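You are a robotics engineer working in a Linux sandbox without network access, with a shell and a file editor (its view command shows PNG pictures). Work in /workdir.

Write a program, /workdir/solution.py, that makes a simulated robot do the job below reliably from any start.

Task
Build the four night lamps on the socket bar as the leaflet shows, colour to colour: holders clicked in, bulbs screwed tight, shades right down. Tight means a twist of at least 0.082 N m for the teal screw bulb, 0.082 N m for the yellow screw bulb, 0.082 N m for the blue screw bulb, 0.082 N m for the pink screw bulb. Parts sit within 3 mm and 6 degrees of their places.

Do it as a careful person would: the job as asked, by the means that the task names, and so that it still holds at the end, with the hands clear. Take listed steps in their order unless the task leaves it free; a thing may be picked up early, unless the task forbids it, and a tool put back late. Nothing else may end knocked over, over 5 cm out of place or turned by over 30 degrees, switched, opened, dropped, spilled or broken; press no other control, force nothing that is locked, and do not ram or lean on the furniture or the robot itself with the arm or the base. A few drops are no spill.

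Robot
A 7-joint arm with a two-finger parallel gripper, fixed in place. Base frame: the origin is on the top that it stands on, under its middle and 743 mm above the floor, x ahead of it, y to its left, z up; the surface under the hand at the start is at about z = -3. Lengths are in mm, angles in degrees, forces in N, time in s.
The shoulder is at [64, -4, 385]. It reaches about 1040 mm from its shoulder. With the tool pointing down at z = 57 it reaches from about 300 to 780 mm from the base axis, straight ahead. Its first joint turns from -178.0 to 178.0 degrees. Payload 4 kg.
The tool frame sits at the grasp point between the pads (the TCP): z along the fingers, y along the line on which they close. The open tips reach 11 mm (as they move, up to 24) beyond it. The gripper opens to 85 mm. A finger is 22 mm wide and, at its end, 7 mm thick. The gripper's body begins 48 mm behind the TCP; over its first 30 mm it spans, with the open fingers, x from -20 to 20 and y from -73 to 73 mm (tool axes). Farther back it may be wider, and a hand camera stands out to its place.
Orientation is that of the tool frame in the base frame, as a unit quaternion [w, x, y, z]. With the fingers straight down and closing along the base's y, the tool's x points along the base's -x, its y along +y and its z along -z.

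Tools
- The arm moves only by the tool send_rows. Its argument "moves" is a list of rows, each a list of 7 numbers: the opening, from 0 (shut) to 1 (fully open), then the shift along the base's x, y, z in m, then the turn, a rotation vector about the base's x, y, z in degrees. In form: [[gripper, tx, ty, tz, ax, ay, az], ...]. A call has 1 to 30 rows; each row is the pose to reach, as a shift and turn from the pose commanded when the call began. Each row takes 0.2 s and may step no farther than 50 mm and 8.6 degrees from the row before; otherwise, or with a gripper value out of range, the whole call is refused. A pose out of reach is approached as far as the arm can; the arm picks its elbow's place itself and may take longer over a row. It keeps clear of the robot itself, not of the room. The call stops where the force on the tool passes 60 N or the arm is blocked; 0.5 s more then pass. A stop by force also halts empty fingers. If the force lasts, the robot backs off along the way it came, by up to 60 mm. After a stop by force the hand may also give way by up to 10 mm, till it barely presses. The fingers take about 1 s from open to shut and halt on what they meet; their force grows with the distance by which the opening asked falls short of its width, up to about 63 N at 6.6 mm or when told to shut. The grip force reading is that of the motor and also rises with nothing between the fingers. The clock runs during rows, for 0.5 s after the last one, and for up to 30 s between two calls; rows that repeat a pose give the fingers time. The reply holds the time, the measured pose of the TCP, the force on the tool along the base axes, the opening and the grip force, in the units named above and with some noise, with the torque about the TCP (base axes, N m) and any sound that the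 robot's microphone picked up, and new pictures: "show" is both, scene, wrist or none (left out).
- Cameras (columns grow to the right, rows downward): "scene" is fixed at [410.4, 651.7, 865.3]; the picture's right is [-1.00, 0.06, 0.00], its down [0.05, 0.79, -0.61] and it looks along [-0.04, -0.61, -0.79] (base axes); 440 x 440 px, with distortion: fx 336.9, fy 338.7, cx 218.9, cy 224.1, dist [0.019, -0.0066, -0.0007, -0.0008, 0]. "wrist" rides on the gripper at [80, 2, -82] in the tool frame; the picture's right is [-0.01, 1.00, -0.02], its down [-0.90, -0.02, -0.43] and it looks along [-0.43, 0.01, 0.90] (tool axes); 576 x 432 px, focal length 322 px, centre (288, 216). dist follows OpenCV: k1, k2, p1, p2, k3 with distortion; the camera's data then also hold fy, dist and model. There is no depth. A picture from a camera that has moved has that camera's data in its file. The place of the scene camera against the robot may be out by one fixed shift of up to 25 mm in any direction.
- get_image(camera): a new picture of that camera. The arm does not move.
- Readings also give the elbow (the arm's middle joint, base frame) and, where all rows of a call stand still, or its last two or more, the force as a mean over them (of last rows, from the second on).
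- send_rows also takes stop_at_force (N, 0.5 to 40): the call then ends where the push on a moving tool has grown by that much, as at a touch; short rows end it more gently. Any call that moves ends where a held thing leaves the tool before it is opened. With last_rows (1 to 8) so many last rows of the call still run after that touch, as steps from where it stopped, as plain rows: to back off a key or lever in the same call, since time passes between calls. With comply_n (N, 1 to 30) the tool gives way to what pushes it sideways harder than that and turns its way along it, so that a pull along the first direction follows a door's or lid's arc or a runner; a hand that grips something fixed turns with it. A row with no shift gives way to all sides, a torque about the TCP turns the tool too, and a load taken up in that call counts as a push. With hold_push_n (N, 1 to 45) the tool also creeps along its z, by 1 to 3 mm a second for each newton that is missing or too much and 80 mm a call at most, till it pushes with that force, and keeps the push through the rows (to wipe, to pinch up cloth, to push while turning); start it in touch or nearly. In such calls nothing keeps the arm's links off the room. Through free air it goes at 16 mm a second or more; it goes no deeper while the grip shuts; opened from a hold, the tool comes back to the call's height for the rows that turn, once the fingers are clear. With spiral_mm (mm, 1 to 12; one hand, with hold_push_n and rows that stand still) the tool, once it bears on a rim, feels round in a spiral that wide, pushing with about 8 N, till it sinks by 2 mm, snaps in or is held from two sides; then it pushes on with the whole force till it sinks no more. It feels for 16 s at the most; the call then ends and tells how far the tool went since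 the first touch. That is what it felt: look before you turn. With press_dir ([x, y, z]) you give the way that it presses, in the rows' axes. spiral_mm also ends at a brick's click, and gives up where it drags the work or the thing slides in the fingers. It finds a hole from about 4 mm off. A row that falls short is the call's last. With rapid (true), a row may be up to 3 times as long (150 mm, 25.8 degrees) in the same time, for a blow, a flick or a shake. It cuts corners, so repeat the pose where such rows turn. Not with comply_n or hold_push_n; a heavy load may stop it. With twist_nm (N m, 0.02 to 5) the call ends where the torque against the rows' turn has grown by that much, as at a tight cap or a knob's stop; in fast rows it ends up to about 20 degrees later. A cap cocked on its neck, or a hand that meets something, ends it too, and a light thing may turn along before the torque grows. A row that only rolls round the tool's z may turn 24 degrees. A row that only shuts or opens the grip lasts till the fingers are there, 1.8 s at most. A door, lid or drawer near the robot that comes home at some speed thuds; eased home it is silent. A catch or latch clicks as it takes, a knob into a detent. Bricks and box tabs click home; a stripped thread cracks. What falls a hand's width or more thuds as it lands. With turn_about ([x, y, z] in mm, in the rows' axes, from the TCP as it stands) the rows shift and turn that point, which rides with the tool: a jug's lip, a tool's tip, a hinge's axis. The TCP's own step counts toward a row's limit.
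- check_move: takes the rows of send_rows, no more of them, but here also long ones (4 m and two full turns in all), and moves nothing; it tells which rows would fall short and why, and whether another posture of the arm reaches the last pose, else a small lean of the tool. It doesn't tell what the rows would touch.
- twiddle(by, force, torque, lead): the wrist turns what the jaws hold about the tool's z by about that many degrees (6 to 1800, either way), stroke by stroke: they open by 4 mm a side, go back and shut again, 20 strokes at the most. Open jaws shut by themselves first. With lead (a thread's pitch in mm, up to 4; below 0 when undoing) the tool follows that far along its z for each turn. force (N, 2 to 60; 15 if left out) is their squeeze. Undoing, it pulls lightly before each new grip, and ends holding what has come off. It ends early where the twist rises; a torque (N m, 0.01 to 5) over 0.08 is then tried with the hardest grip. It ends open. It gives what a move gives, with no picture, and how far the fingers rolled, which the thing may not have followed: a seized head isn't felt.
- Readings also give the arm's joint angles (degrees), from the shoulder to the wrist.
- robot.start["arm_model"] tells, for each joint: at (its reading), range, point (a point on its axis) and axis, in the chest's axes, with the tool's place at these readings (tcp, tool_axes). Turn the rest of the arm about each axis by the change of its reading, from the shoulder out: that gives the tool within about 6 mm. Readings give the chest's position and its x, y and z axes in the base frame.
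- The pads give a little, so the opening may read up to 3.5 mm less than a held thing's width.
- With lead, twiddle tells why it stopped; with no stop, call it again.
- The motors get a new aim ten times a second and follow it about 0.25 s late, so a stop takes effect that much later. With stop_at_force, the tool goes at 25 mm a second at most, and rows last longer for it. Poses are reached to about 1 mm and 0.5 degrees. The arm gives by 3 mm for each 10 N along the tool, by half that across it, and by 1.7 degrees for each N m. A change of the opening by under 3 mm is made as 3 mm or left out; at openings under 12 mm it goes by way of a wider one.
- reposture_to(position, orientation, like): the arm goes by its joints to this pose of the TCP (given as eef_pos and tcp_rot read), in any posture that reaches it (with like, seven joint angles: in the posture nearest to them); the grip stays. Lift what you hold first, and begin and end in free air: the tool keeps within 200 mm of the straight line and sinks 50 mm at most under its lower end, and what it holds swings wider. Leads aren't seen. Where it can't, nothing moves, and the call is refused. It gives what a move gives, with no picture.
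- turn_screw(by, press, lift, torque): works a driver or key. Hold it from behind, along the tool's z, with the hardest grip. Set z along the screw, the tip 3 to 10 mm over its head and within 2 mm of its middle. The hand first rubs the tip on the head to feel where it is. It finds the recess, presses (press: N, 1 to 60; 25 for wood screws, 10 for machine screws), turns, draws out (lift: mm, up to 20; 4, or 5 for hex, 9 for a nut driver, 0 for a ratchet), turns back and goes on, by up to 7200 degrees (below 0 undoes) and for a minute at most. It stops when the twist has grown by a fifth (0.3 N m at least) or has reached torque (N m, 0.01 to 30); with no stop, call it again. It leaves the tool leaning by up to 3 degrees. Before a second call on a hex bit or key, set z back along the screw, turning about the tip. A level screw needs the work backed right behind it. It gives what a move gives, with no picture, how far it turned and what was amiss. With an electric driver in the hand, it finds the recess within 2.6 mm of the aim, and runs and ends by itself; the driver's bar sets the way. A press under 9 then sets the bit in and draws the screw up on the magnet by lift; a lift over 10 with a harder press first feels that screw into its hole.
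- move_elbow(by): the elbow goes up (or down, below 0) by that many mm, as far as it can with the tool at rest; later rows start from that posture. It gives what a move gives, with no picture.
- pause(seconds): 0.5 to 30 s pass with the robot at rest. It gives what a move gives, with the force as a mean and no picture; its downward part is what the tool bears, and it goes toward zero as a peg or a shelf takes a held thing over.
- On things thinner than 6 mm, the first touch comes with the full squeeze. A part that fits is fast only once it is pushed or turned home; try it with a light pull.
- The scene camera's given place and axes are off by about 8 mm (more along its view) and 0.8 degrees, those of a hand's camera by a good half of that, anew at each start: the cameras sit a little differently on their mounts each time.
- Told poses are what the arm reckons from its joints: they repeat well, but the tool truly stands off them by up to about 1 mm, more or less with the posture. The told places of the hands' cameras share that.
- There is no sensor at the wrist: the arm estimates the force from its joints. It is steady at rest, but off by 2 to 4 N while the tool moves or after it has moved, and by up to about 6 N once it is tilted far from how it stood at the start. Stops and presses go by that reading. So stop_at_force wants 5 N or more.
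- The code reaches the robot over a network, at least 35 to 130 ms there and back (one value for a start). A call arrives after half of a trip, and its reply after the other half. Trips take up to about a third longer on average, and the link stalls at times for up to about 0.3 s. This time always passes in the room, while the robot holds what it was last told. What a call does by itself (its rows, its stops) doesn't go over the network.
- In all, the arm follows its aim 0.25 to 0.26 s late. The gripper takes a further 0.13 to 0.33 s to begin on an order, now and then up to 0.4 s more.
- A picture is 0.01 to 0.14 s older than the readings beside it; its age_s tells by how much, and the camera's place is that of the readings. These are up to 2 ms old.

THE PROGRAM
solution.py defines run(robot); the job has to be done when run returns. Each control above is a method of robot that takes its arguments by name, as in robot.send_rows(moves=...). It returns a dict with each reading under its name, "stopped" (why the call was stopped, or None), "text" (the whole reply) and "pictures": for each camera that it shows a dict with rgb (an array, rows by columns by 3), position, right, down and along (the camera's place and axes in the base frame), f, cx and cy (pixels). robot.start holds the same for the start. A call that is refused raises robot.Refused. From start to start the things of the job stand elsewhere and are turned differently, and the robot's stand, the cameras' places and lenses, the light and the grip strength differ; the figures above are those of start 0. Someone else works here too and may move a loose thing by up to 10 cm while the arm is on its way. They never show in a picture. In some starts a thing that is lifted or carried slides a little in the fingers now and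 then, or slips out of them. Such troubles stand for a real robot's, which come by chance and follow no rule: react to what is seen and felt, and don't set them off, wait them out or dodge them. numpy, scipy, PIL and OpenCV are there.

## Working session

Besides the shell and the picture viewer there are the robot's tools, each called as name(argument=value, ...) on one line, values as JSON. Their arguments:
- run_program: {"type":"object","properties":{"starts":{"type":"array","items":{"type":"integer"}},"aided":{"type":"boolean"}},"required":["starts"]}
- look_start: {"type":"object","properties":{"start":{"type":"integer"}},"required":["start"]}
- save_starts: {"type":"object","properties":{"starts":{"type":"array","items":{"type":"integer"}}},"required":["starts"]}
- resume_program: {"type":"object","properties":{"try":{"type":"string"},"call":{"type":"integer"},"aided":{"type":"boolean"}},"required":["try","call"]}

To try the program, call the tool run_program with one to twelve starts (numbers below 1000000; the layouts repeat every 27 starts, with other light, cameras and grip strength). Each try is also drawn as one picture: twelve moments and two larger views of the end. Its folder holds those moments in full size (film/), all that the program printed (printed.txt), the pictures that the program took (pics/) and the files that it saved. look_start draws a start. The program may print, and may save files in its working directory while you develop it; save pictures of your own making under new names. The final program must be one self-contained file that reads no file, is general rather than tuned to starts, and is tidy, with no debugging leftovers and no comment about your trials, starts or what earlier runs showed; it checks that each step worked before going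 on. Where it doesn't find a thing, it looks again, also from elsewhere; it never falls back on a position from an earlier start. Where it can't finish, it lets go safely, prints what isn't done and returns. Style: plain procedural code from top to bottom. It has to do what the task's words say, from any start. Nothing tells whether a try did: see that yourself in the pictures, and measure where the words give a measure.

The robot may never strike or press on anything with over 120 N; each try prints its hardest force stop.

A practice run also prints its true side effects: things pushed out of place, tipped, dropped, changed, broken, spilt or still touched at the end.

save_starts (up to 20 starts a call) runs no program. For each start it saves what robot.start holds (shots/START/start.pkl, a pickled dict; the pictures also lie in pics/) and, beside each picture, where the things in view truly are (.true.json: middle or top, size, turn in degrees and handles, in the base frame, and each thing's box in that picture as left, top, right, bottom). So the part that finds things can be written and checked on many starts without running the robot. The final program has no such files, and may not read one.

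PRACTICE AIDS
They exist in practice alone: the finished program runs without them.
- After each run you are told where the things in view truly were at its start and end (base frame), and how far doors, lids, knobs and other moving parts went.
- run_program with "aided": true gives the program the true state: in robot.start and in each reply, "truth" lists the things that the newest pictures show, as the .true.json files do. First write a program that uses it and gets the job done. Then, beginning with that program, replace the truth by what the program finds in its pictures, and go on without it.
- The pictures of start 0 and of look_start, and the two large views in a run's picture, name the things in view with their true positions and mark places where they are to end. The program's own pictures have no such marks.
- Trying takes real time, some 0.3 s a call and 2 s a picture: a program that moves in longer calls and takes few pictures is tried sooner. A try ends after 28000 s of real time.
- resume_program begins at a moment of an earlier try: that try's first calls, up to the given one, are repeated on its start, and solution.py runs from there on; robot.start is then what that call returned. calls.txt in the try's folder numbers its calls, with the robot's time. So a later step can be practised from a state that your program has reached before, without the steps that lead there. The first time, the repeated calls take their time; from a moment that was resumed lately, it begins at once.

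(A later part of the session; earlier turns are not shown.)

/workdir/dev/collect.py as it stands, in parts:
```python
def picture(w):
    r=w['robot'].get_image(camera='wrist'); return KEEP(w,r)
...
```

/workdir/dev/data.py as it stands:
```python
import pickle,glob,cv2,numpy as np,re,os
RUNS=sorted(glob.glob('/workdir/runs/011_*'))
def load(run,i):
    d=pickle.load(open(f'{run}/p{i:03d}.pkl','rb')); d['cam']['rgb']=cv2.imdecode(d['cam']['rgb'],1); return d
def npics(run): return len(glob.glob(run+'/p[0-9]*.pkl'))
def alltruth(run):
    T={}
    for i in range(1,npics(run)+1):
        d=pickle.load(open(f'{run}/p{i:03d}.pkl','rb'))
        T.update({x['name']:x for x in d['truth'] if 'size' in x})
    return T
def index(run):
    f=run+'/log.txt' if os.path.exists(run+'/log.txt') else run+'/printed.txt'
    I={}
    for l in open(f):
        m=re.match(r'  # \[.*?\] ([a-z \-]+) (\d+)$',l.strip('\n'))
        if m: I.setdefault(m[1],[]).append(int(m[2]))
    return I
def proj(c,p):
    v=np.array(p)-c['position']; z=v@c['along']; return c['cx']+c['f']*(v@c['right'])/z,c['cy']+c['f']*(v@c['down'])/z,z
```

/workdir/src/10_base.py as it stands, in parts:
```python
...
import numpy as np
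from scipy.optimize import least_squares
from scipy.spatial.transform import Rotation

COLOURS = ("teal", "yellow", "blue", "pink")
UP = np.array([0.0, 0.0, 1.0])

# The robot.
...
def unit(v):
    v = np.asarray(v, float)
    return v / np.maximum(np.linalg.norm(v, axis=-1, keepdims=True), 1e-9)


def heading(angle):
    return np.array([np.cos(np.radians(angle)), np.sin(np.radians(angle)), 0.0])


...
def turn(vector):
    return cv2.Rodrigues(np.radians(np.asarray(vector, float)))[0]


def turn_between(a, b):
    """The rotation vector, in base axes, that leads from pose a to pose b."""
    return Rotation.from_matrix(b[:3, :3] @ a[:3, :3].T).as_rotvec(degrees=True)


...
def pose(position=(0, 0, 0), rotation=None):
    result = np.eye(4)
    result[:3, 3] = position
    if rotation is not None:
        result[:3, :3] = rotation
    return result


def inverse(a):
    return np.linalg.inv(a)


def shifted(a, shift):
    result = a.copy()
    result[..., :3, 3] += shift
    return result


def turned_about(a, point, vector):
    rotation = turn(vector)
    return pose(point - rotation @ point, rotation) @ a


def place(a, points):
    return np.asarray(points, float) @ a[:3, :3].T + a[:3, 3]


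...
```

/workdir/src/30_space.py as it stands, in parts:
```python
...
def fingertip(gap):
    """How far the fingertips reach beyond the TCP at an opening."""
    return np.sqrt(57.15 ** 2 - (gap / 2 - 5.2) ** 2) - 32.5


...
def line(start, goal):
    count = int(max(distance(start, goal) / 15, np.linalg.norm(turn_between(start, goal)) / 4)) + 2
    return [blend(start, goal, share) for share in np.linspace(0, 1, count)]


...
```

View /workdir/view/m1.png

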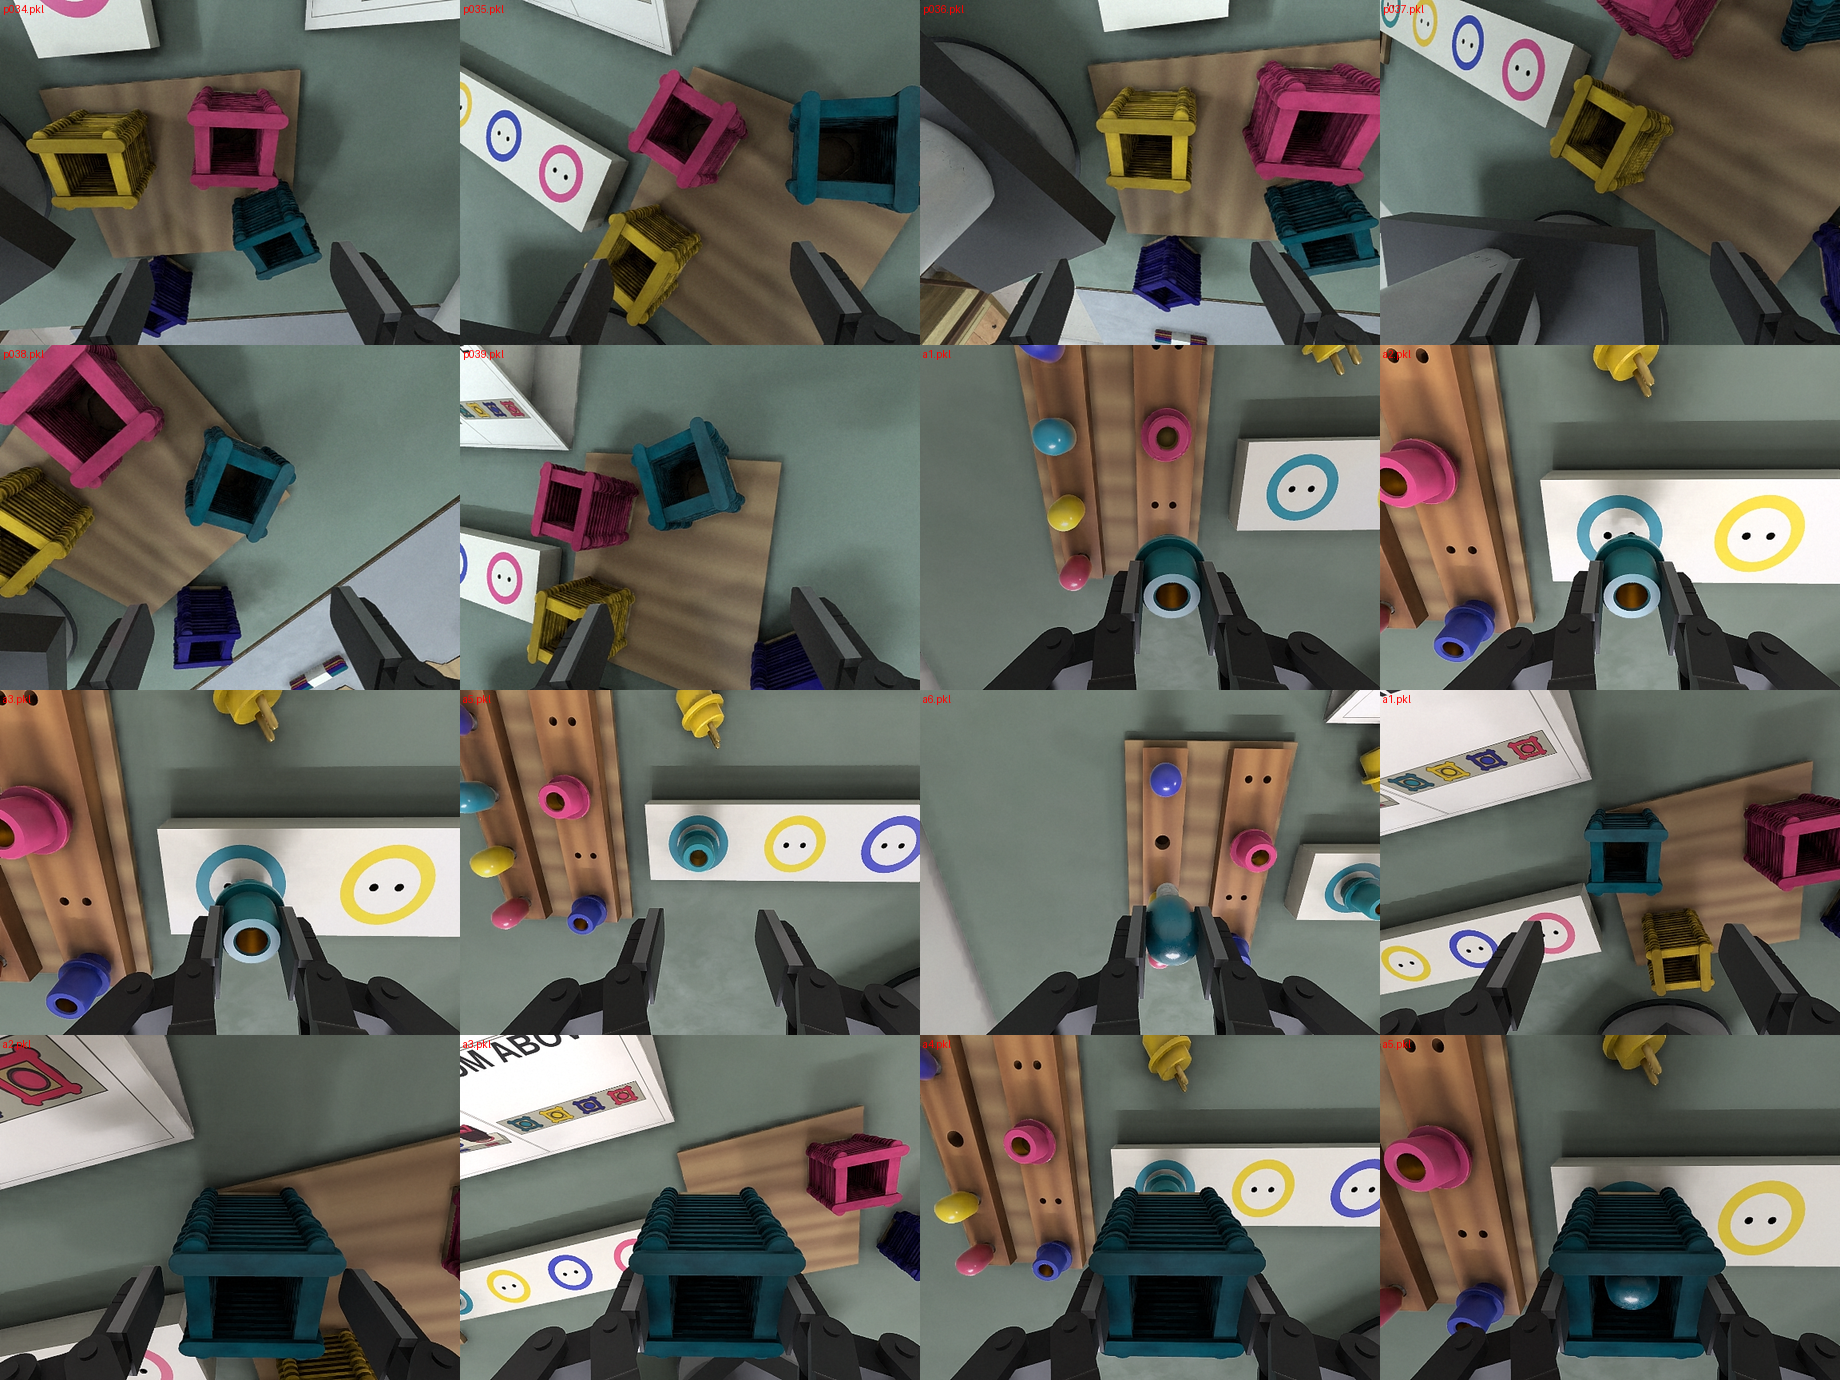

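```bash
cd /workdir && cat > dev/t1.py <<'E'
import sys; sys.path.insert(0,'dev')
from data import *
d=load(RUNS[0],13); print({k:v for k,v in d['cam'].items() if k!='rgb'}); print(d['tool'])
for x in alltruth(RUNS[0]).values(): print(x)
def hsv(c): 
    return cv2.cvtColor(np.float32(c).reshape(-1,1,3),cv2.COLOR_RGB2HSV).reshape(-1,3)
for run in RUNS:
    T=alltruth(run); B=T['socket bar']; s=B['size'][0]/390; a=np.radians(B['yaw']); ex=np.array([np.cos(a),np.sin(a),0]); ey=np.array([-np.sin(a),np.cos(a),0])
    S=[load(run,i)['cam'] for i in range(1,12)]
    def samp(pts):
        o=[]
        for c in S:
            for p in pts:
                u,v,z=proj(c,p)
                if 5<u<570 and 5<v<290: o.append(c['rgb'][int(v)-1:int(v)+2,int(u)-1:int(u)+2].reshape(-1,3).mean(0))
        return np.array(o)
    wh=samp([np.array(B['centre'])+ex*x*s+(0,0,16*s) for x in(-96,0,96)]); W=np.median(wh,0)
    px=np.concatenate([c['rgb'][::3,::3].reshape(-1,3) for c in S]).astype(float); px=px[px.max(1)<250]; m=px.min(1); G=np.median(px[m>np.percentile(m,92)],0)
    tb=samp([np.array(B['centre'])+ex*x*s+ey*y-(0,0,16*s) for x in(-150,-96,0,96) for y in(-80,80)])
    print(run[-2:],'white',W.round(),(W/W[1]).round(3),'glob',G.round(),(G/G[1]).round(3),'V rng',wh[:,1].min().round(),wh[:,1].max().round(),'table hsv',np.median(hsv(tb/W),0).round(2),np.median(hsv(tb/G),0).round(2))
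E
python3 dev/t1.py
```

```text
{'position': array([445.7, 301.4, 185.5]), 'right': array([ 0.2788, -0.9096,  0.3081]), 'down': array([-0.8844, -0.1181,  0.4515]), 'along': array([-0.3743, -0.3984, -0.8374]), 'f': 304.7, 'cx': 288.0, 'cy': 216.0, 'age_s': 0.091}
[[ 9.28035733e-01  3.72459517e-01 -4.85653333e-03  3.68000000e+02]
 [ 3.52881430e-01 -8.83279250e-01 -3.08694774e-01  2.51600000e+02]
 [-1.19265982e-01  2.84766001e-01 -9.51148753e-01  1.21000000e+02]
 [ 0.00000000e+00  0.00000000e+00  0.00000000e+00  1.00000000e+00]]
{'name': 'socket bar', 'centre': [355.0, 151.0, 16.0], 'size': [419.0, 86.0, 34.0], 'yaw': -121.0, 'tilt': 0, 'foot_top_z': [-1.0, 33.0]}
{'name': 'teal mini shade', 'centre': [270.0, -251.0, 42.0], 'size': [69.0, 69.0, 69.0], 'yaw': 83.0, 'tilt': 0, 'foot_top_z': [8.0, 76.0]}
{'name': 'yellow mini shade', 'centre': [192.0, -90.0, 42.0], 'size': [69.0, 69.0, 69.0], 'yaw': -125.0, 'tilt': 0, 'foot_top_z': [8.0, 76.0]}
{'name': 'blue mini shade', 'centre': [82.0, -268.0, 35.0], 'size': [69.0, 69.0, 69.0], 'yaw': -175.0, 'tilt': 4, 'foot_top_z': [-3.0, 72.0]}
{'name': 'pink mini shade', 'centre': [296.0, -142.0, 42.0], 'size': [69.0, 69.0, 69.0], 'yaw': 52.0, 'tilt': 0, 'foot_top_z': [8.0, 76.0]}
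{'name': 'teal plug-in holder', 'centre': [489.0, 379.0, 38.0], 'size': [42.0, 42.0, 57.0], 'yaw': -121.0, 'tilt': 0, 'foot_top_z': [10.0, 66.0]}
{'name': 'teal screw bulb', 'centre': [592.0, 464.0, 22.0], 'size': [28.0, 28.0, 60.0], 'yaw': -132.0, 'tilt': 90, 'foot_top_z': [8.0, 37.0]}
{'name': 'yellow plug-in holder', 'centre': [603.0, 311.0, 38.0], 'size': [42.0, 42.0, 57.0], 'yaw': -116.0, 'tilt': 0, 'foot_top_z': [10.0, 66.0]}
{'name': 'yellow screw bulb', 'centre': [479.0, 491.0, 39.0], 'size': [28.0, 28.0, 60.0], 'yaw': 21.0, 'tilt': 0, 'foot_top_z': [8.0, 69.0]}
{'name': 'blue plug-in holder', 'centre': [364.0, 450.0, 20.0], 'size': [42.0, 42.0, 57.0], 'yaw': 26.0, 'tilt': 104, 'foot_top_z': [-11.0, 51.0]}
{'name': 'blue screw bulb', 'centre': [647.0, 451.0, 14.0], 'size': [28.0, 28.0, 60.0], 'yaw': 159.0, 'tilt': 96, 'foot_top_z': [-6.0, 34.0]}
{'name': 'pink plug-in holder', 'centre': [546.0, 345.0, 38.0], 'size': [42.0, 42.0, 57.0], 'yaw': -121.0, 'tilt': 0, 'foot_top_z': [10.0, 66.0]}
{'name': 'pink screw bulb', 'centre': [536.0, 457.0, 39.0], 'size': [28.0, 28.0, 60.0], 'yaw': 61.0, 'tilt': 0, 'foot_top_z': [8.0, 69.0]}
{'name': 'bulb board', 'centre': [541.0, 401.0, 13.0], 'size': [172.0, 268.0, 29.0], 'yaw': -121.0, 'tilt': 0, 'foot_top_z': [-1.0, 28.0]}
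{'name': 'night lamp leaflet', 'centre': [571.0, 11.0, 124.0], 'size': [397.0, 182.0, 251.0], 'yaw': -121.0, 'tilt': 0, 'foot_top_z': [-1.0, 250.0]}
{'name': 'shade board', 'centre': [214.0, -169.0, 3.0], 'size': [221.0, 238.0, 9.0], 'yaw': -121.0, 'tilt': 0, 'foot_top_z': [-1.0, 8.0]}
{'name': 'stick bundle', 'centre': [-63.0, -514.0, 7.0], 'size': [110.0, 26.0, 16.0], 'yaw': 143.0, 'tilt': 180, 'foot_top_z': [-1.0, 15.0]}
31 white [190. 197. 191.] [0.966 1.    0.972] glob [202. 210. 209.] [0.962 1.    0.995] V rng 179.0 218.0 table hsv [1.6444e+02 1.2000e-01 5.2000e-01] [1.5193e+02 1.2000e-01 4.9000e-01]
32 white [184. 184. 178.] [1.001 1.    0.968] glob [197. 195. 195.] [1.01 1.   1.  ] V rng 163.0 206.0 table hsv [1.5117e+02 1.1000e-01 7.3000e-01] [1.375e+02 1.200e-01 6.900e-01]
36 white [177. 191. 171.] [0.931 1.    0.897] glob [182. 197. 180.] [0.924 1.    0.914] V rng 180.0 200.0 table hsv [1.6743e+02 1.5000e-01 5.4000e-01] [1.5978e+02 1.4000e-01 5.2000e-01]
39 white [216. 193. 178.] [1.118 1.    0.919] glob [240. 217. 204.] [1.106 1.    0.94 ] V rng 177.0 231.0 table hsv [1.7237e+02 1.3000e-01 5.7000e-01] [1.6134e+02 1.2000e-01 5.1000e-01]
42 white [182. 184. 173.] [0.986 1.    0.939] glob [197. 201. 193.] [0.98 1.   0.96] V rng 165.0 202.0 table hsv [139.35   0.14   0.65] [128.82   0.14   0.59]
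45 white [182. 196. 185.] [0.93  1.    0.944] glob [185. 199. 194.] [0.93  1.    0.975] V rng 179.0 218.0 table hsv [143.04   0.17   0.6 ] [132.91   0.17   0.59]
46 white [198. 208. 201.] [0.952 1.    0.967] glob [204. 215. 213.] [0.949 1.    0.991] V rng 186.0 217.0 table hsv [1.595e+02 1.500e-01 5.300e-01] [1.4978e+02 1.4000e-01 5.1000e-01]
47 white [203. 204. 187.] [0.995 1.    0.919] glob [225. 228. 217.] [0.987 1.    0.952] V rng 186.0 232.0 table hsv [1.7163e+02 1.3000e-01 6.1000e-01] [1.5554e+02 1.2000e-01 5.4000e-01]
48 white [205. 211. 199.] [0.975 1.    0.944] glob [216. 223. 215.] [0.969 1.    0.964] V rng 192.0 238.0 table hsv [1.5474e+02 1.3000e-01 6.2000e-01] [1.439e+02 1.200e-01 5.800e-01]
50 white [177. 172. 155.] [1.03  1.    0.903] glob [191. 187. 174.] [1.021 1.    0.93 ] V rng 100.0 188.0 table hsv [154.48   0.2    0.73] [144.79   0.19   0.67]
51 white [181. 179. 172.] [1.006 1.    0.961] glob [213. 211. 208.] [1.009 1.    0.986] V rng 156.0 195.0 table hsv [153.35   0.17   0.71] [145.44   0.17   0.61]
52 white [177. 170. 180.] [1.038 1.    1.055] glob [190. 184. 198.] [1.033 1.    1.076] V rng 123.0 184.0 table hsv [138.82   0.16   0.46] [130.88   0.15   0.43]
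```

```bash
cd /workdir && cat > dev/t2.py <<'E'
import sys; sys.path.insert(0,'dev')
from data import *
ims=[]
for run in RUNS:
    S=[load(run,i)['cam'] for i in range(1,npics(run)+1)]
    px=np.concatenate([c['rgb'][::3,::3].reshape(-1,3) for c in S[:11]]).astype(float); px=px[px.max(1)<250]; m=px.min(1); G=np.median(px[m>np.percentile(m,92)],0)
    H=np.zeros((100,720))
    for c in S:
        h=cv2.cvtColor(cv2.GaussianBlur(np.float32(c['rgb']/G),(0,0),0.8),cv2.COLOR_RGB2HSV).reshape(-1,3); h=h[h[:,2]>0.07]
        H+=np.histogram2d(h[:,1],h[:,0],bins=(100,720),range=((0,1),(0,360)))[0]
    I=cv2.applyColorMap(np.uint8(np.clip(np.log1p(H)/9*255,0,255)),cv2.COLORMAP_TURBO)[::-1]
    I=cv2.resize(I,(900,150),interpolation=cv2.INTER_AREA)
    for x in range(0,360,20): cv2.line(I,(int(x*2.5),0),(int(x*2.5),150),(90,90,90)); cv2.putText(I,str(x),(int(x*2.5),10),0,0.35,(255,255,255))
    cv2.line(I,(0,75),(900,75),(120,120,120)); cv2.line(I,(0,149),(900,149),(255,255,255))
    ims.append(I)
cv2.imwrite('view/m1.png',np.hstack([np.vstack(ims[:6]),np.vstack(ims[6:])]))
E
python3 dev/t2.py
```

```text
(no output)
```

View /workdir/view/m1.png

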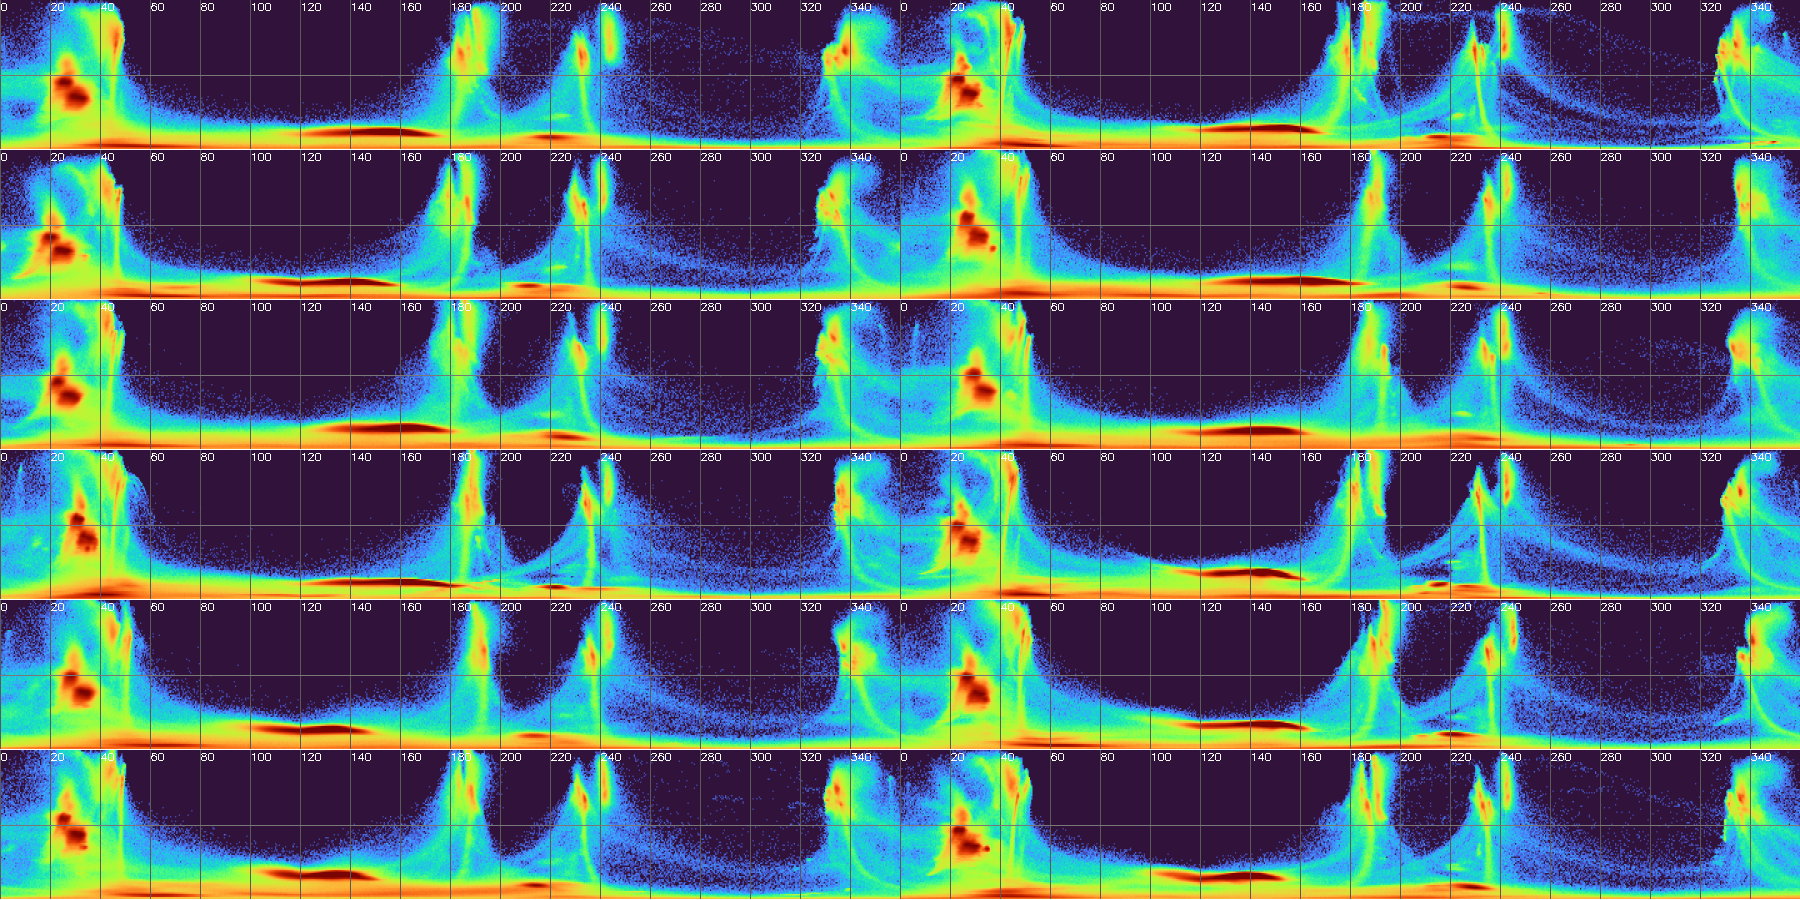

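```bash
cd /workdir && cat > src/15_things.py <<'E'
# ---------------------------------------------------------------- the things, at their usual size
# A thing is named by (kind, label). A part's frame lies in the middle of its coloured body, z up as built.

def lathe(*profile):
    return np.array([radius * heading(a) + height * UP for radius, height in profile for a in range(0, 360, 10)])


def cuboid(low, high):
    return np.array([(x, y, z) for x in (low[0], high[0]) for y in (low[1], high[1]) for z in (low[2], high[2])], float)


def wall(side):
    """One side of a shade: a stack of sticks with round ends."""
    post = lathe((5, -30), (5, 31))[::3]
    return np.vstack([post + (27, 23, 0), post + (-27, 23, 0)]) @ turn(UP * side)


SOCKETS = (-144.0, -48.0, 48.0, 144.0)
BAR_BOX = ((-195, -40, -32), (195, 40, 0))
RING, RING_HOLE = lathe((30, 0)), lathe((21, 0))
RACK_BOXES = (((-80, -125, 0), (80, 125, 9)), ((20, -120, 9), (64, 120, 27)), ((-64, -120, 9), (-20, 120, 27)))
SHAPES = {
    "holder": [lathe((15, -18), (15, -6)), lathe((19.5, -6), (19.5, -2.5)), lathe((14.5, -2.5), (14.5, 18))],
    "bulb": [lathe((6.5, -20), (11, -13), (13, -5), (13, 7), (12, 12), (9.2, 16.2), (5, 19), (0, 20))],
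    "shade": [cuboid((-26, -26, -30), (26, 26, 30))] + [wall(side) for side in (0, 90, 180, 270)],
    "rack": [cuboid(*box) for box in RACK_BOXES],
    "bar": [cuboid(*BAR_BOX) * (1, 1, 0)],
}


E
cat > src/20_sight.py <<'E'
# ---------------------------------------------------------------- pictures

def camera_pose(data):
    return pose(data["position"], Rotation.from_matrix(np.array([data["right"], data["down"], data["along"]]).T).as_matrix())


def as_shot(w, data):
    return {"raw": data["rgb"], "tool": camera_pose(data) @ inverse(w["told mount"]), "gap": w["gap"],
            "focal": data["f"], "middle": np.array([data["cx"] - 0.5, data["cy"] - 0.5])}


def camera(w, shot):
    return shot["tool"] @ w["mount"]


def project(w, shot, points):
    """Where points show in a picture, and how deep they lie."""
    eye = camera(w, shot)
    local = (points - eye[:3, 3]) @ eye[:3, :3]
    depth = np.maximum(local[..., 2:], 5.0)
    return shot["middle"] + shot["focal"] * local[..., :2] / depth, depth[..., 0]


def rays(w, shot, pixels):
    flat = (pixels - shot["middle"]) / shot["focal"]
    return unit(np.concatenate([flat, np.ones_like(flat[..., :1])], axis=-1) @ camera(w, shot)[:3, :3].T)


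def sample(image, pixels, beyond=0):
    """An image's values at pixels: interpolated for colours, the nearest for labels."""
    grid = np.clip(pixels, -99, 9999).astype(np.float32).reshape(-1, pixels.shape[-2], 2)
    mode = cv2.INTER_LINEAR if image.dtype == np.float32 else cv2.INTER_NEAREST
    values = cv2.remap(image, grid, None, mode, borderValue=beyond)
    return values.reshape(pixels.shape[:-1] + image.shape[2:])


def paint(w, shot, image, pieces, value, margin):
    """Fills the outlines of convex pieces, grown by a margin in pixels."""
    for piece in pieces:
        pixels, depth = project(w, shot, piece)
        if depth.min() > 5:
            hull = cv2.convexHull(np.round(pixels).astype(np.int32))
            cv2.fillConvexPoly(image, hull, value)
            cv2.polylines(image, [hull], True, value, 2 * margin + 1)


def finger_pieces(gap):
    half, tip = gap / 2, fingertip(gap)
    pad = cuboid((-11, half, tip - 38), (11, half + 7.5, tip))
    link = np.vstack([cuboid((-8, half + 7, tip - 48), (8, half + 8, tip - 6)),
                      cuboid((-14, half + 7, tip - 60), (14, half + 32, tip - 43))])
    knuckle = np.vstack([cuboid((-19, half + 2, tip - 52), (19, half + 32, tip - 40)),
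                         cuboid((-19, 8, -85), (19, 66, -75))])
    return [piece * (1, side, 1) for piece in (pad, link, knuckle) for side in (-1, 1)]


def develop(w, shot):
    """Balances a picture's colours and gives each pixel a label."""
    shot["rgb"] = (shot["raw"] / w["white"]).astype(np.float32)
    hue, strength, light = cv2.split(cv2.cvtColor(cv2.GaussianBlur(shot["rgb"], (0, 0), 0.8), cv2.COLOR_RGB2HSV))
    labels = np.full(hue.shape, OTHER, np.uint8)
    labels[(strength < 0.09) & (light > 0.55)] = WHITE
    for label, low, high, weakest, strongest in HUES:
        labels[((hue - low) % 360 < high - low) & (strength > weakest) & (strength <= strongest)
               & (strength * light > 0.022)] = label
    paint(w, shot, labels, [place(shot["tool"], piece) for piece in finger_pieces(shot["gap"])], HIDDEN, 3)
    shot["labels"] = labels
    return shot


# ---------------------------------------------------------------- fitting outlines to pictures

def socket(w, colour, bar=None):
    return (w["at"][BAR] if bar is None else bar) @ pose((SOCKETS[w["order"].index(colour)] * w["scale"], 0, 0))


def solid(w, thing, frame):
    return [place(frame, piece * w["scale"]) for piece in SHAPES[thing[0]]]


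def labels_for(w, shot, thing):
    """A picture's labels, with all hidden that could be mistaken for a part of this thing."""
    labels = shot["labels"].copy()
    for other, frame in w["at"].items():
        if other != thing and other[0] in KINDS and (other[1] == thing[1] or thing == BAR):
            paint(w, shot, labels, solid(w, other, shot["tool"] @ w["in_hand"] if other == w["held"] else frame), HIDDEN, 2)
    if thing[0] in KINDS:
        ring = np.zeros_like(labels)
        paint(w, shot, ring, [place(socket(w, thing[1]), RING * w["scale"])], 1, 1)
        paint(w, shot, ring, [place(socket(w, thing[1]), RING_HOLE * w["scale"] * 0.95)], 0, 0)
        labels[ring > 0] = HIDDEN
    return labels


def outline(w, shot, pieces):
    """Points on the outline that convex pieces have together, and its outward normals in the picture."""
    points, normals, sides = [], [], []
    for piece in pieces:
        pixels = project(w, shot, piece)[0]
        hull = cv2.convexHull(pixels.astype(np.float32), returnPoints=False)[:, 0]
        steps = pixels[np.roll(hull, -1)] - pixels[hull]
        marks = np.concatenate([[0], np.cumsum(np.hypot(*steps.T))])
        count = int(np.clip(marks[-1] / 4, 16, 70))
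        where = np.interp((np.arange(count) + 0.5) / count * marks[-1], marks, np.arange(len(marks)))
        index = np.minimum(where.astype(int), len(hull) - 1)
        outward = unit(steps[:, ::-1] * (1, -1))
        points.append(piece[hull][index] + (where - index)[:, None] * (piece[np.roll(hull, -1)] - piece[hull])[index])
        normals.append(outward[index])
        sides.append((outward, np.sum(outward * pixels[hull], axis=1)))
    points, normals = np.vstack(points), np.vstack(normals)
    beside = project(w, shot, points)[0] + 1.5 * normals
    free = np.all([(beside @ outward.T - reach).max(axis=1) > 0 for outward, reach in sides], axis=0)
    return points[free], normals[free]


def contours(w, shot, thing, frame):
    """A thing's outline as points, normals and the label that lies inside."""
    lines = [(*outline(w, shot, solid(w, thing, frame)), thing[1])]
    if thing == BAR:
        for colour in w["order"]:
            for circle, side in ((RING, 1), (RING_HOLE, -1)):
                points, normals = outline(w, shot, [place(socket(w, colour, frame), circle * w["scale"])])
                lines.append((points, side * normals, colour))
    return (np.vstack([points for points, _, _ in lines]), np.vstack([normals for _, normals, _ in lines]),
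            np.concatenate([np.full(len(points), label) for points, _, label in lines]))


def seek_edges(shot, labels, pixels, normals, inside, reach):
    """Searches along normals for the label's end: how far out it is, if it was found, if it could be seen."""
    window = max(3, reach // 2)
    steps = np.arange(-reach - window, reach + window) + 0.5
    seen = sample(labels, pixels[:, None] + steps[:, None] * normals[:, None], HIDDEN)
    own = seen == inside[:, None]
    covered = (seen == HIDDEN) | ((seen < len(COLOURS)) & ~own)
    offsets, rows = np.arange(-reach, reach + 1), np.arange(len(pixels))
    contrast = sliding_window_view(own, 2 * window, axis=1) @ np.repeat([1.0, -1.0], window) / window
    best = np.argmax(contrast - 0.2 * np.abs(offsets) / reach, axis=1)
    near = sliding_window_view(covered, 6, axis=1).any(axis=2)[:, window - 3:]
    visible = ~near[:, reach]
    found = visible & (contrast[rows, best] > 0.6) & ~near[rows, best]
    fine = offsets[best][:, None] + np.arange(-3, 3.1, 0.5)
    colours = sample(shot["rgb"], pixels[:, None] + fine[..., None] * normals[:, None])
    change = np.sum((colours[:, 2:] - colours[:, :-2]) ** 2, axis=2) ** 1.5 + 1e-12
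    return np.sum(change * fine[:, 1:-1], axis=1) / change.sum(axis=1), found, visible


def fit(w, views, thing, frame, leeway, reaches=(14, 8, 5, 3, 3), axes=np.eye(3)):
    """Moves a thing till its outline lies on the edges in (picture, labels) pairs.

    The leeway tells how far each value may be off: shift and turn along the axes and, if given, the size
    of all things and the shift and turn of the camera on the hand. Returns the pose and how well it agrees.
    """
    leeway = np.pad(np.asarray(leeway, float), (0, 13 - len(leeway)))
    moved, agreement = np.zeros(13), 0.0
    for reach in reaches:
        slopes, misses, expected = [], [], 12
        for shot, labels in views:
            points, normals, inside = contours(w, shot, thing, frame)
            pixels, depth = project(w, shot, points)
            offsets, found, visible = seek_edges(shot, labels, pixels, normals, inside, reach)
            eye, arm = camera(w, shot), points - frame[:3, 3]
            local = np.column_stack([normals * shot["focal"], -np.sum(normals * (pixels - shot["middle"]), axis=1)])
            slope = local / depth[:, None] @ eye[:3, :3].T
            slopes.append(np.column_stack([
                slope @ axes, np.radians(np.cross(arm, slope)) @ axes, np.sum(slope * arm, axis=1),
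                -slope @ eye[:3, :3], np.radians(np.cross(slope, points - eye[:3, 3])) @ eye[:3, :3]])[found])
            misses.append(offsets[found])
            expected += visible.sum()
        slopes, misses = np.vstack(slopes) * leeway, np.concatenate(misses)
        step = np.zeros(13)
        for tolerance in (reach / 2, reach / 3, reach / 4, reach / 4):
            weighted = slopes.T * 0.5 / (1 + ((misses - slopes @ step) / tolerance) ** 2) ** 2
            step = np.linalg.solve(weighted @ slopes + np.eye(13), weighted @ misses - moved)
        agreement = np.sum(np.exp(-((misses - slopes @ step) / 1.5) ** 2)) / expected
        moved += step
        change = step * leeway
        frame = shifted(turned_about(frame, frame[:3, 3], axes @ change[3:6]), axes @ change[:3])
        w["scale"] *= 1 + change[6]
        w["mount"] = w["mount"] @ pose(change[7:10], turn(change[10:]))
    return frame, agreement


E
python3 - <<'E'
import re
s=open('/workdir/src/10_base.py').read()
s=s.replace('from scipy.optimize import least_squares\n','from numpy.lib.stride_tricks import sliding_window_view\n')
s=s.replace('''UP = np.array([0.0, 0.0, 1.0])
''','''KINDS = ("holder", "bulb", "shade")
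UP = np.array([0.0, 0.0, 1.0])

# The labels that a pixel can get, and their ranges of hue and saturation.
TEAL, YELLOW, BLUE, PINK, WOOD, WHITE, TABLE, OTHER, HIDDEN = range(9)
HUES = ((TABLE, 95, 190, 0.075, 0.28), (WOOD, 5, 48, 0.2, 1), (TEAL, 164, 208, 0.38, 1),
        (YELLOW, 36, 62, 0.54, 1), (BLUE, 214, 262, 0.38, 1), (PINK, 315, 358, 0.4, 1))
BAR, RACK = ("bar", WHITE), ("rack", WOOD)
''')
open('/workdir/src/10_base.py','w').write(s)
E
cat > dev/h.py <<'E'
import sys,glob,time; sys.path.insert(0,'/workdir/dev')
from data import *
np.set_printoptions(suppress=True,precision=2,linewidth=200)
def LOG(w,*a):
    if VERB: print('   #',*[np.round(x,2) if isinstance(x,(np.ndarray,float)) else x for x in a])
VERB=False
for _f in sorted(glob.glob('/workdir/src/[0-9]*.py')): exec(compile(open(_f).read(),_f,'exec'))
NAME={'holder':'plug-in holder','bulb':'screw bulb','shade':'mini shade'}
def tname(t): return {'bar':'socket bar','rack':'bulb board'}.get(t[0]) or COLOURS[t[1]]+' '+NAME[t[0]]
def world(run):
    D=[load(run,i) for i in range(1,npics(run)+1)]
    w=dict(gap=85.,held=None,at={},scale=1.0,order=[0,1,2,3])
    w['told mount']=inverse(D[0]['tool'])@camera_pose(D[0]['cam']); w['mount']=w['told mount']
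    S=[as_shot(w,d['cam']) for d in D]
    px=np.concatenate([s['raw'][::3,::3].reshape(-1,3) for s in S[:11]]).astype(float); px=px[px.max(1)<250]; m=px.min(1); w['white']=np.median(px[m>np.percentile(m,92)],0)
    return w,[None]+[develop(w,s) for s in S],alltruth(run),index(run)
PAL=np.uint8([(0,200,200),(255,230,0),(0,0,255),(255,0,160),(140,80,30),(255,255,255),(60,130,80),(60,60,60),(0,0,0)])
def overlay(w,shot,thing,frame,size=None,z=3):
    pts,n,ins=contours(w,shot,thing,frame); px,d=project(w,shot,pts)
    off,found,vis=seek_edges(shot,labels_for(w,shot,thing),px,n,ins,3)
    c=project(w,shot,frame[:3,3])[0] if size else shot['middle']
    W,H=(size,size) if size else (576,432)
    M=np.float32([[z,0,z*(W/2-c[0])],[0,z,z*(H/2-c[1])]])
    I=cv2.warpAffine(np.uint8(255*(shot['raw']/255.)**0.75),M,(int(W*z),int(H*z)),flags=cv2.INTER_CUBIC)
    for p,f,v in zip(px,found,vis):
        q=M@np.append(p,1); cv2.circle(I,(int(np.clip(q[0]+.5,-99,9999)),int(np.clip(q[1]+.5,-99,9999))),1,(0,255,0) if f else (255,0,0) if v else (255,255,255),-1)
    return I
def sheet(ims,cols,out='/workdir/view/m1.png'):
    h=max(i.shape[0] for i in ims); ww=max(i.shape[1] for i in ims)
    M=np.zeros((h*((len(ims)+cols-1)//cols),ww*cols,3),np.uint8)
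    for k,i in enumerate(ims): M[h*(k//cols):h*(k//cols)+i.shape[0],ww*(k%cols):ww*(k%cols)+i.shape[1]]=i
    cv2.imwrite(out,M[...,::-1])
E
cat > dev/t3.py <<'E'
exec(open('/workdir/dev/h.py').read())
for run in RUNS:
    w,S,T,I=world(run); B=T['socket bar']; s=B['size'][0]/390
    tr=pose((*B['centre'][:2],B['foot_top_z'][1]),turn(UP*B['yaw']))
    t0=time.time()
    V=[(x,x['labels']) for x in S[1:12]]
    f,a=fit(w,V,BAR,tr,[20,20,20,0,0,5,.1,4,4,4,.5,.5,.5])
    e1=f[:3,3]-tr[:3,3]
    V=[(x,x['labels']) for x in S[1:12]+[S[i] for i in I['bar']]]
    f,a=fit(w,V,BAR,f,[20,20,20,0,0,5,.1,4,4,4,.5,.5,.5])
    d=inverse(w['told mount'])@w['mount']
    res={}
    single=[]
    for i in I['bar']:
        pts,n,ins=contours(w,S[i],BAR,f); px,dp=project(w,S[i],pts); off,fo,vi=seek_edges(S[i],S[i]['labels'],px,n,ins,3)
        loc=place(inverse(f),pts)/w['scale']; r=np.min([np.hypot(loc[:,0]-x,loc[:,1]) for x in SOCKETS],0)
        for k,m in (('in',r<22),('out',(r>28)&(r<31)),('side',(r>35)&(abs(loc[:,0])<194)),('end',abs(loc[:,0])>194)): res.setdefault(k,[]).extend((off*dp/S[i]['focal'])[m&fo])
        g,_=fit(w,[(S[i],S[i]['labels'])],BAR,f,[5,5,5,0,0,3],(3,3)); single.append(g[:3,3]-f[:3,3])
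    print(run[-2:],'a%.2f'%a,'e1',e1,'e',f[:3,3]-tr[:3,3],'yaw %.1f'%turn_between(tr,f)[2],'s %.4f'%(w['scale']/s),'mount',d[:3,3],turn_between(pose(),d),{k:round(float(np.median(v)),2) for k,v in res.items()},'sd',np.std(single,0),'%.1fs'%(time.time()-t0))
sheet([overlay(w,S[i],BAR,f,z=1) for i in I['bar'][:3]]+[PAL[S[i]['labels']] for i in (3,12,20,22,34,38)],3)
E
python3 dev/t3.py
```

```text
31 a0.94 e1 [ 0.5  -0.62 -0.49] e [ 0.28 -0.21  0.4 ] yaw -0.1 s 0.9993 mount [-0.6  -2.1  -1.87] [-0.02 -0.    0.01] {'in': -0.1, 'out': -0.08, 'side': 0.08, 'end': -0.02} sd [0.08 0.14 0.09] 0.3s
32 a0.93 e1 [-0.21 -0.03  6.49] e [0.57 0.24 0.63] yaw 0.5 s 1.0000 mount [-4.99 -2.92  4.65] [-0.17 -0.07 -0.12] {'in': -0.1, 'out': -0.08, 'side': 0.09, 'end': -0.01} sd [0.09 0.06 0.09] 0.3s
36 a0.92 e1 [-0.72  0.12  2.75] e [-0.4  -0.09  0.01] yaw -0.3 s 0.9998 mount [-8.    0.79  2.08] [-0.16 -0.21  0.04] {'in': -0.18, 'out': -0.16, 'side': 0.14, 'end': 0.04} sd [0.06 0.02 0.2 ] 0.3s
39 a0.95 e1 [ 0.26  0.11 -1.38] e [ 0.18 -0.08 -0.23] yaw 0.3 s 0.9990 mount [-0.27 -1.36 -1.19] [ 0.06  0.02 -0.23] {'in': -0.12, 'out': -0.09, 'side': 0.06, 'end': -0.0} sd [0.12 0.1  0.07] 0.3s
42 a0.89 e1 [ 1.91 -1.04 -4.16] e [ 1.2  -0.58 -0.2 ] yaw -0.1 s 1.0028 mount [ 3.98 -1.25 -3.35] [-0.09 -0.26  0.15] {'in': -0.15, 'out': -0.09, 'side': 0.08, 'end': -0.03} sd [0.28 0.16 0.14] 0.3s
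45 a0.95 e1 [ 0.07  0.47 -3.34] e [-0.14  0.01  0.29] yaw -0.6 s 0.9985 mount [-2.09  3.76 -3.41] [ 0.28 -0.27 -0.25] {'in': -0.05, 'out': -0.06, 'side': 0.03, 'end': -0.08} sd [0.11 0.11 0.12] 0.3s
46 a0.84 e1 [-0.1  -0.71  3.44] e [ 0.57 -0.23 -0.43] yaw 0.1 s 1.0011 mount [-2.17 -5.46  2.14] [-0.47 -0.51  0.19] {'in': -0.25, 'out': -0.27, 'side': 0.17, 'end': 0.04} sd [0.13 0.19 0.16] 0.3s
47 a0.96 e1 [0.61 0.04 4.97] e [ 0.57  0.09 -0.15] yaw -0.2 s 1.0014 mount [1.12 1.39 6.03] [ 0.32  0.12 -0.13] {'in': -0.07, 'out': -0.03, 'side': 0.04, 'end': -0.0} sd [0.08 0.12 0.25] 0.3s
48 a0.91 e1 [  0.75   0.18 -15.35] e [-0.03  0.42  0.79] yaw 0.4 s 1.0008 mount [  1.31   2.88 -14.76] [ 0.06  0.06 -0.21] {'in': -0.08, 'out': -0.09, 'side': 0.05, 'end': -0.14} sd [0.05 0.12 0.26] 0.3s
50 a0.80 e1 [-0.34  1.09 -0.46] e [ 0.46  1.21 -0.49] yaw -0.0 s 0.9991 mount [3.81 2.95 0.  ] [0.01 0.17 0.36] {'in': -0.28, 'out': -0.3, 'side': 0.2, 'end': 0.15} sd [0.16 0.25 0.21] 0.3s
51 a0.94 e1 [ 0.45 -0.52  5.18] e [0.35 0.27 0.24] yaw 0.2 s 1.0009 mount [ 0.31 -3.86  3.88] [-0.05  0.04  0.03] {'in': -0.15, 'out': -0.1, 'side': 0.08, 'end': 0.1} sd [0.15 0.15 0.27] 0.3s
52 a0.92 e1 [ 0.4   0.13 -3.01] e [ 0.6   0.35 -0.4 ] yaw 0.2 s 1.0009 mount [-3.13 -0.74 -2.27] [ 0.23 -0.25 -0.64] {'in': -0.13, 'out': -0.12, 'side': 0.08, 'end': 0.06} sd [0.1  0.07 0.19] 0.3s
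```

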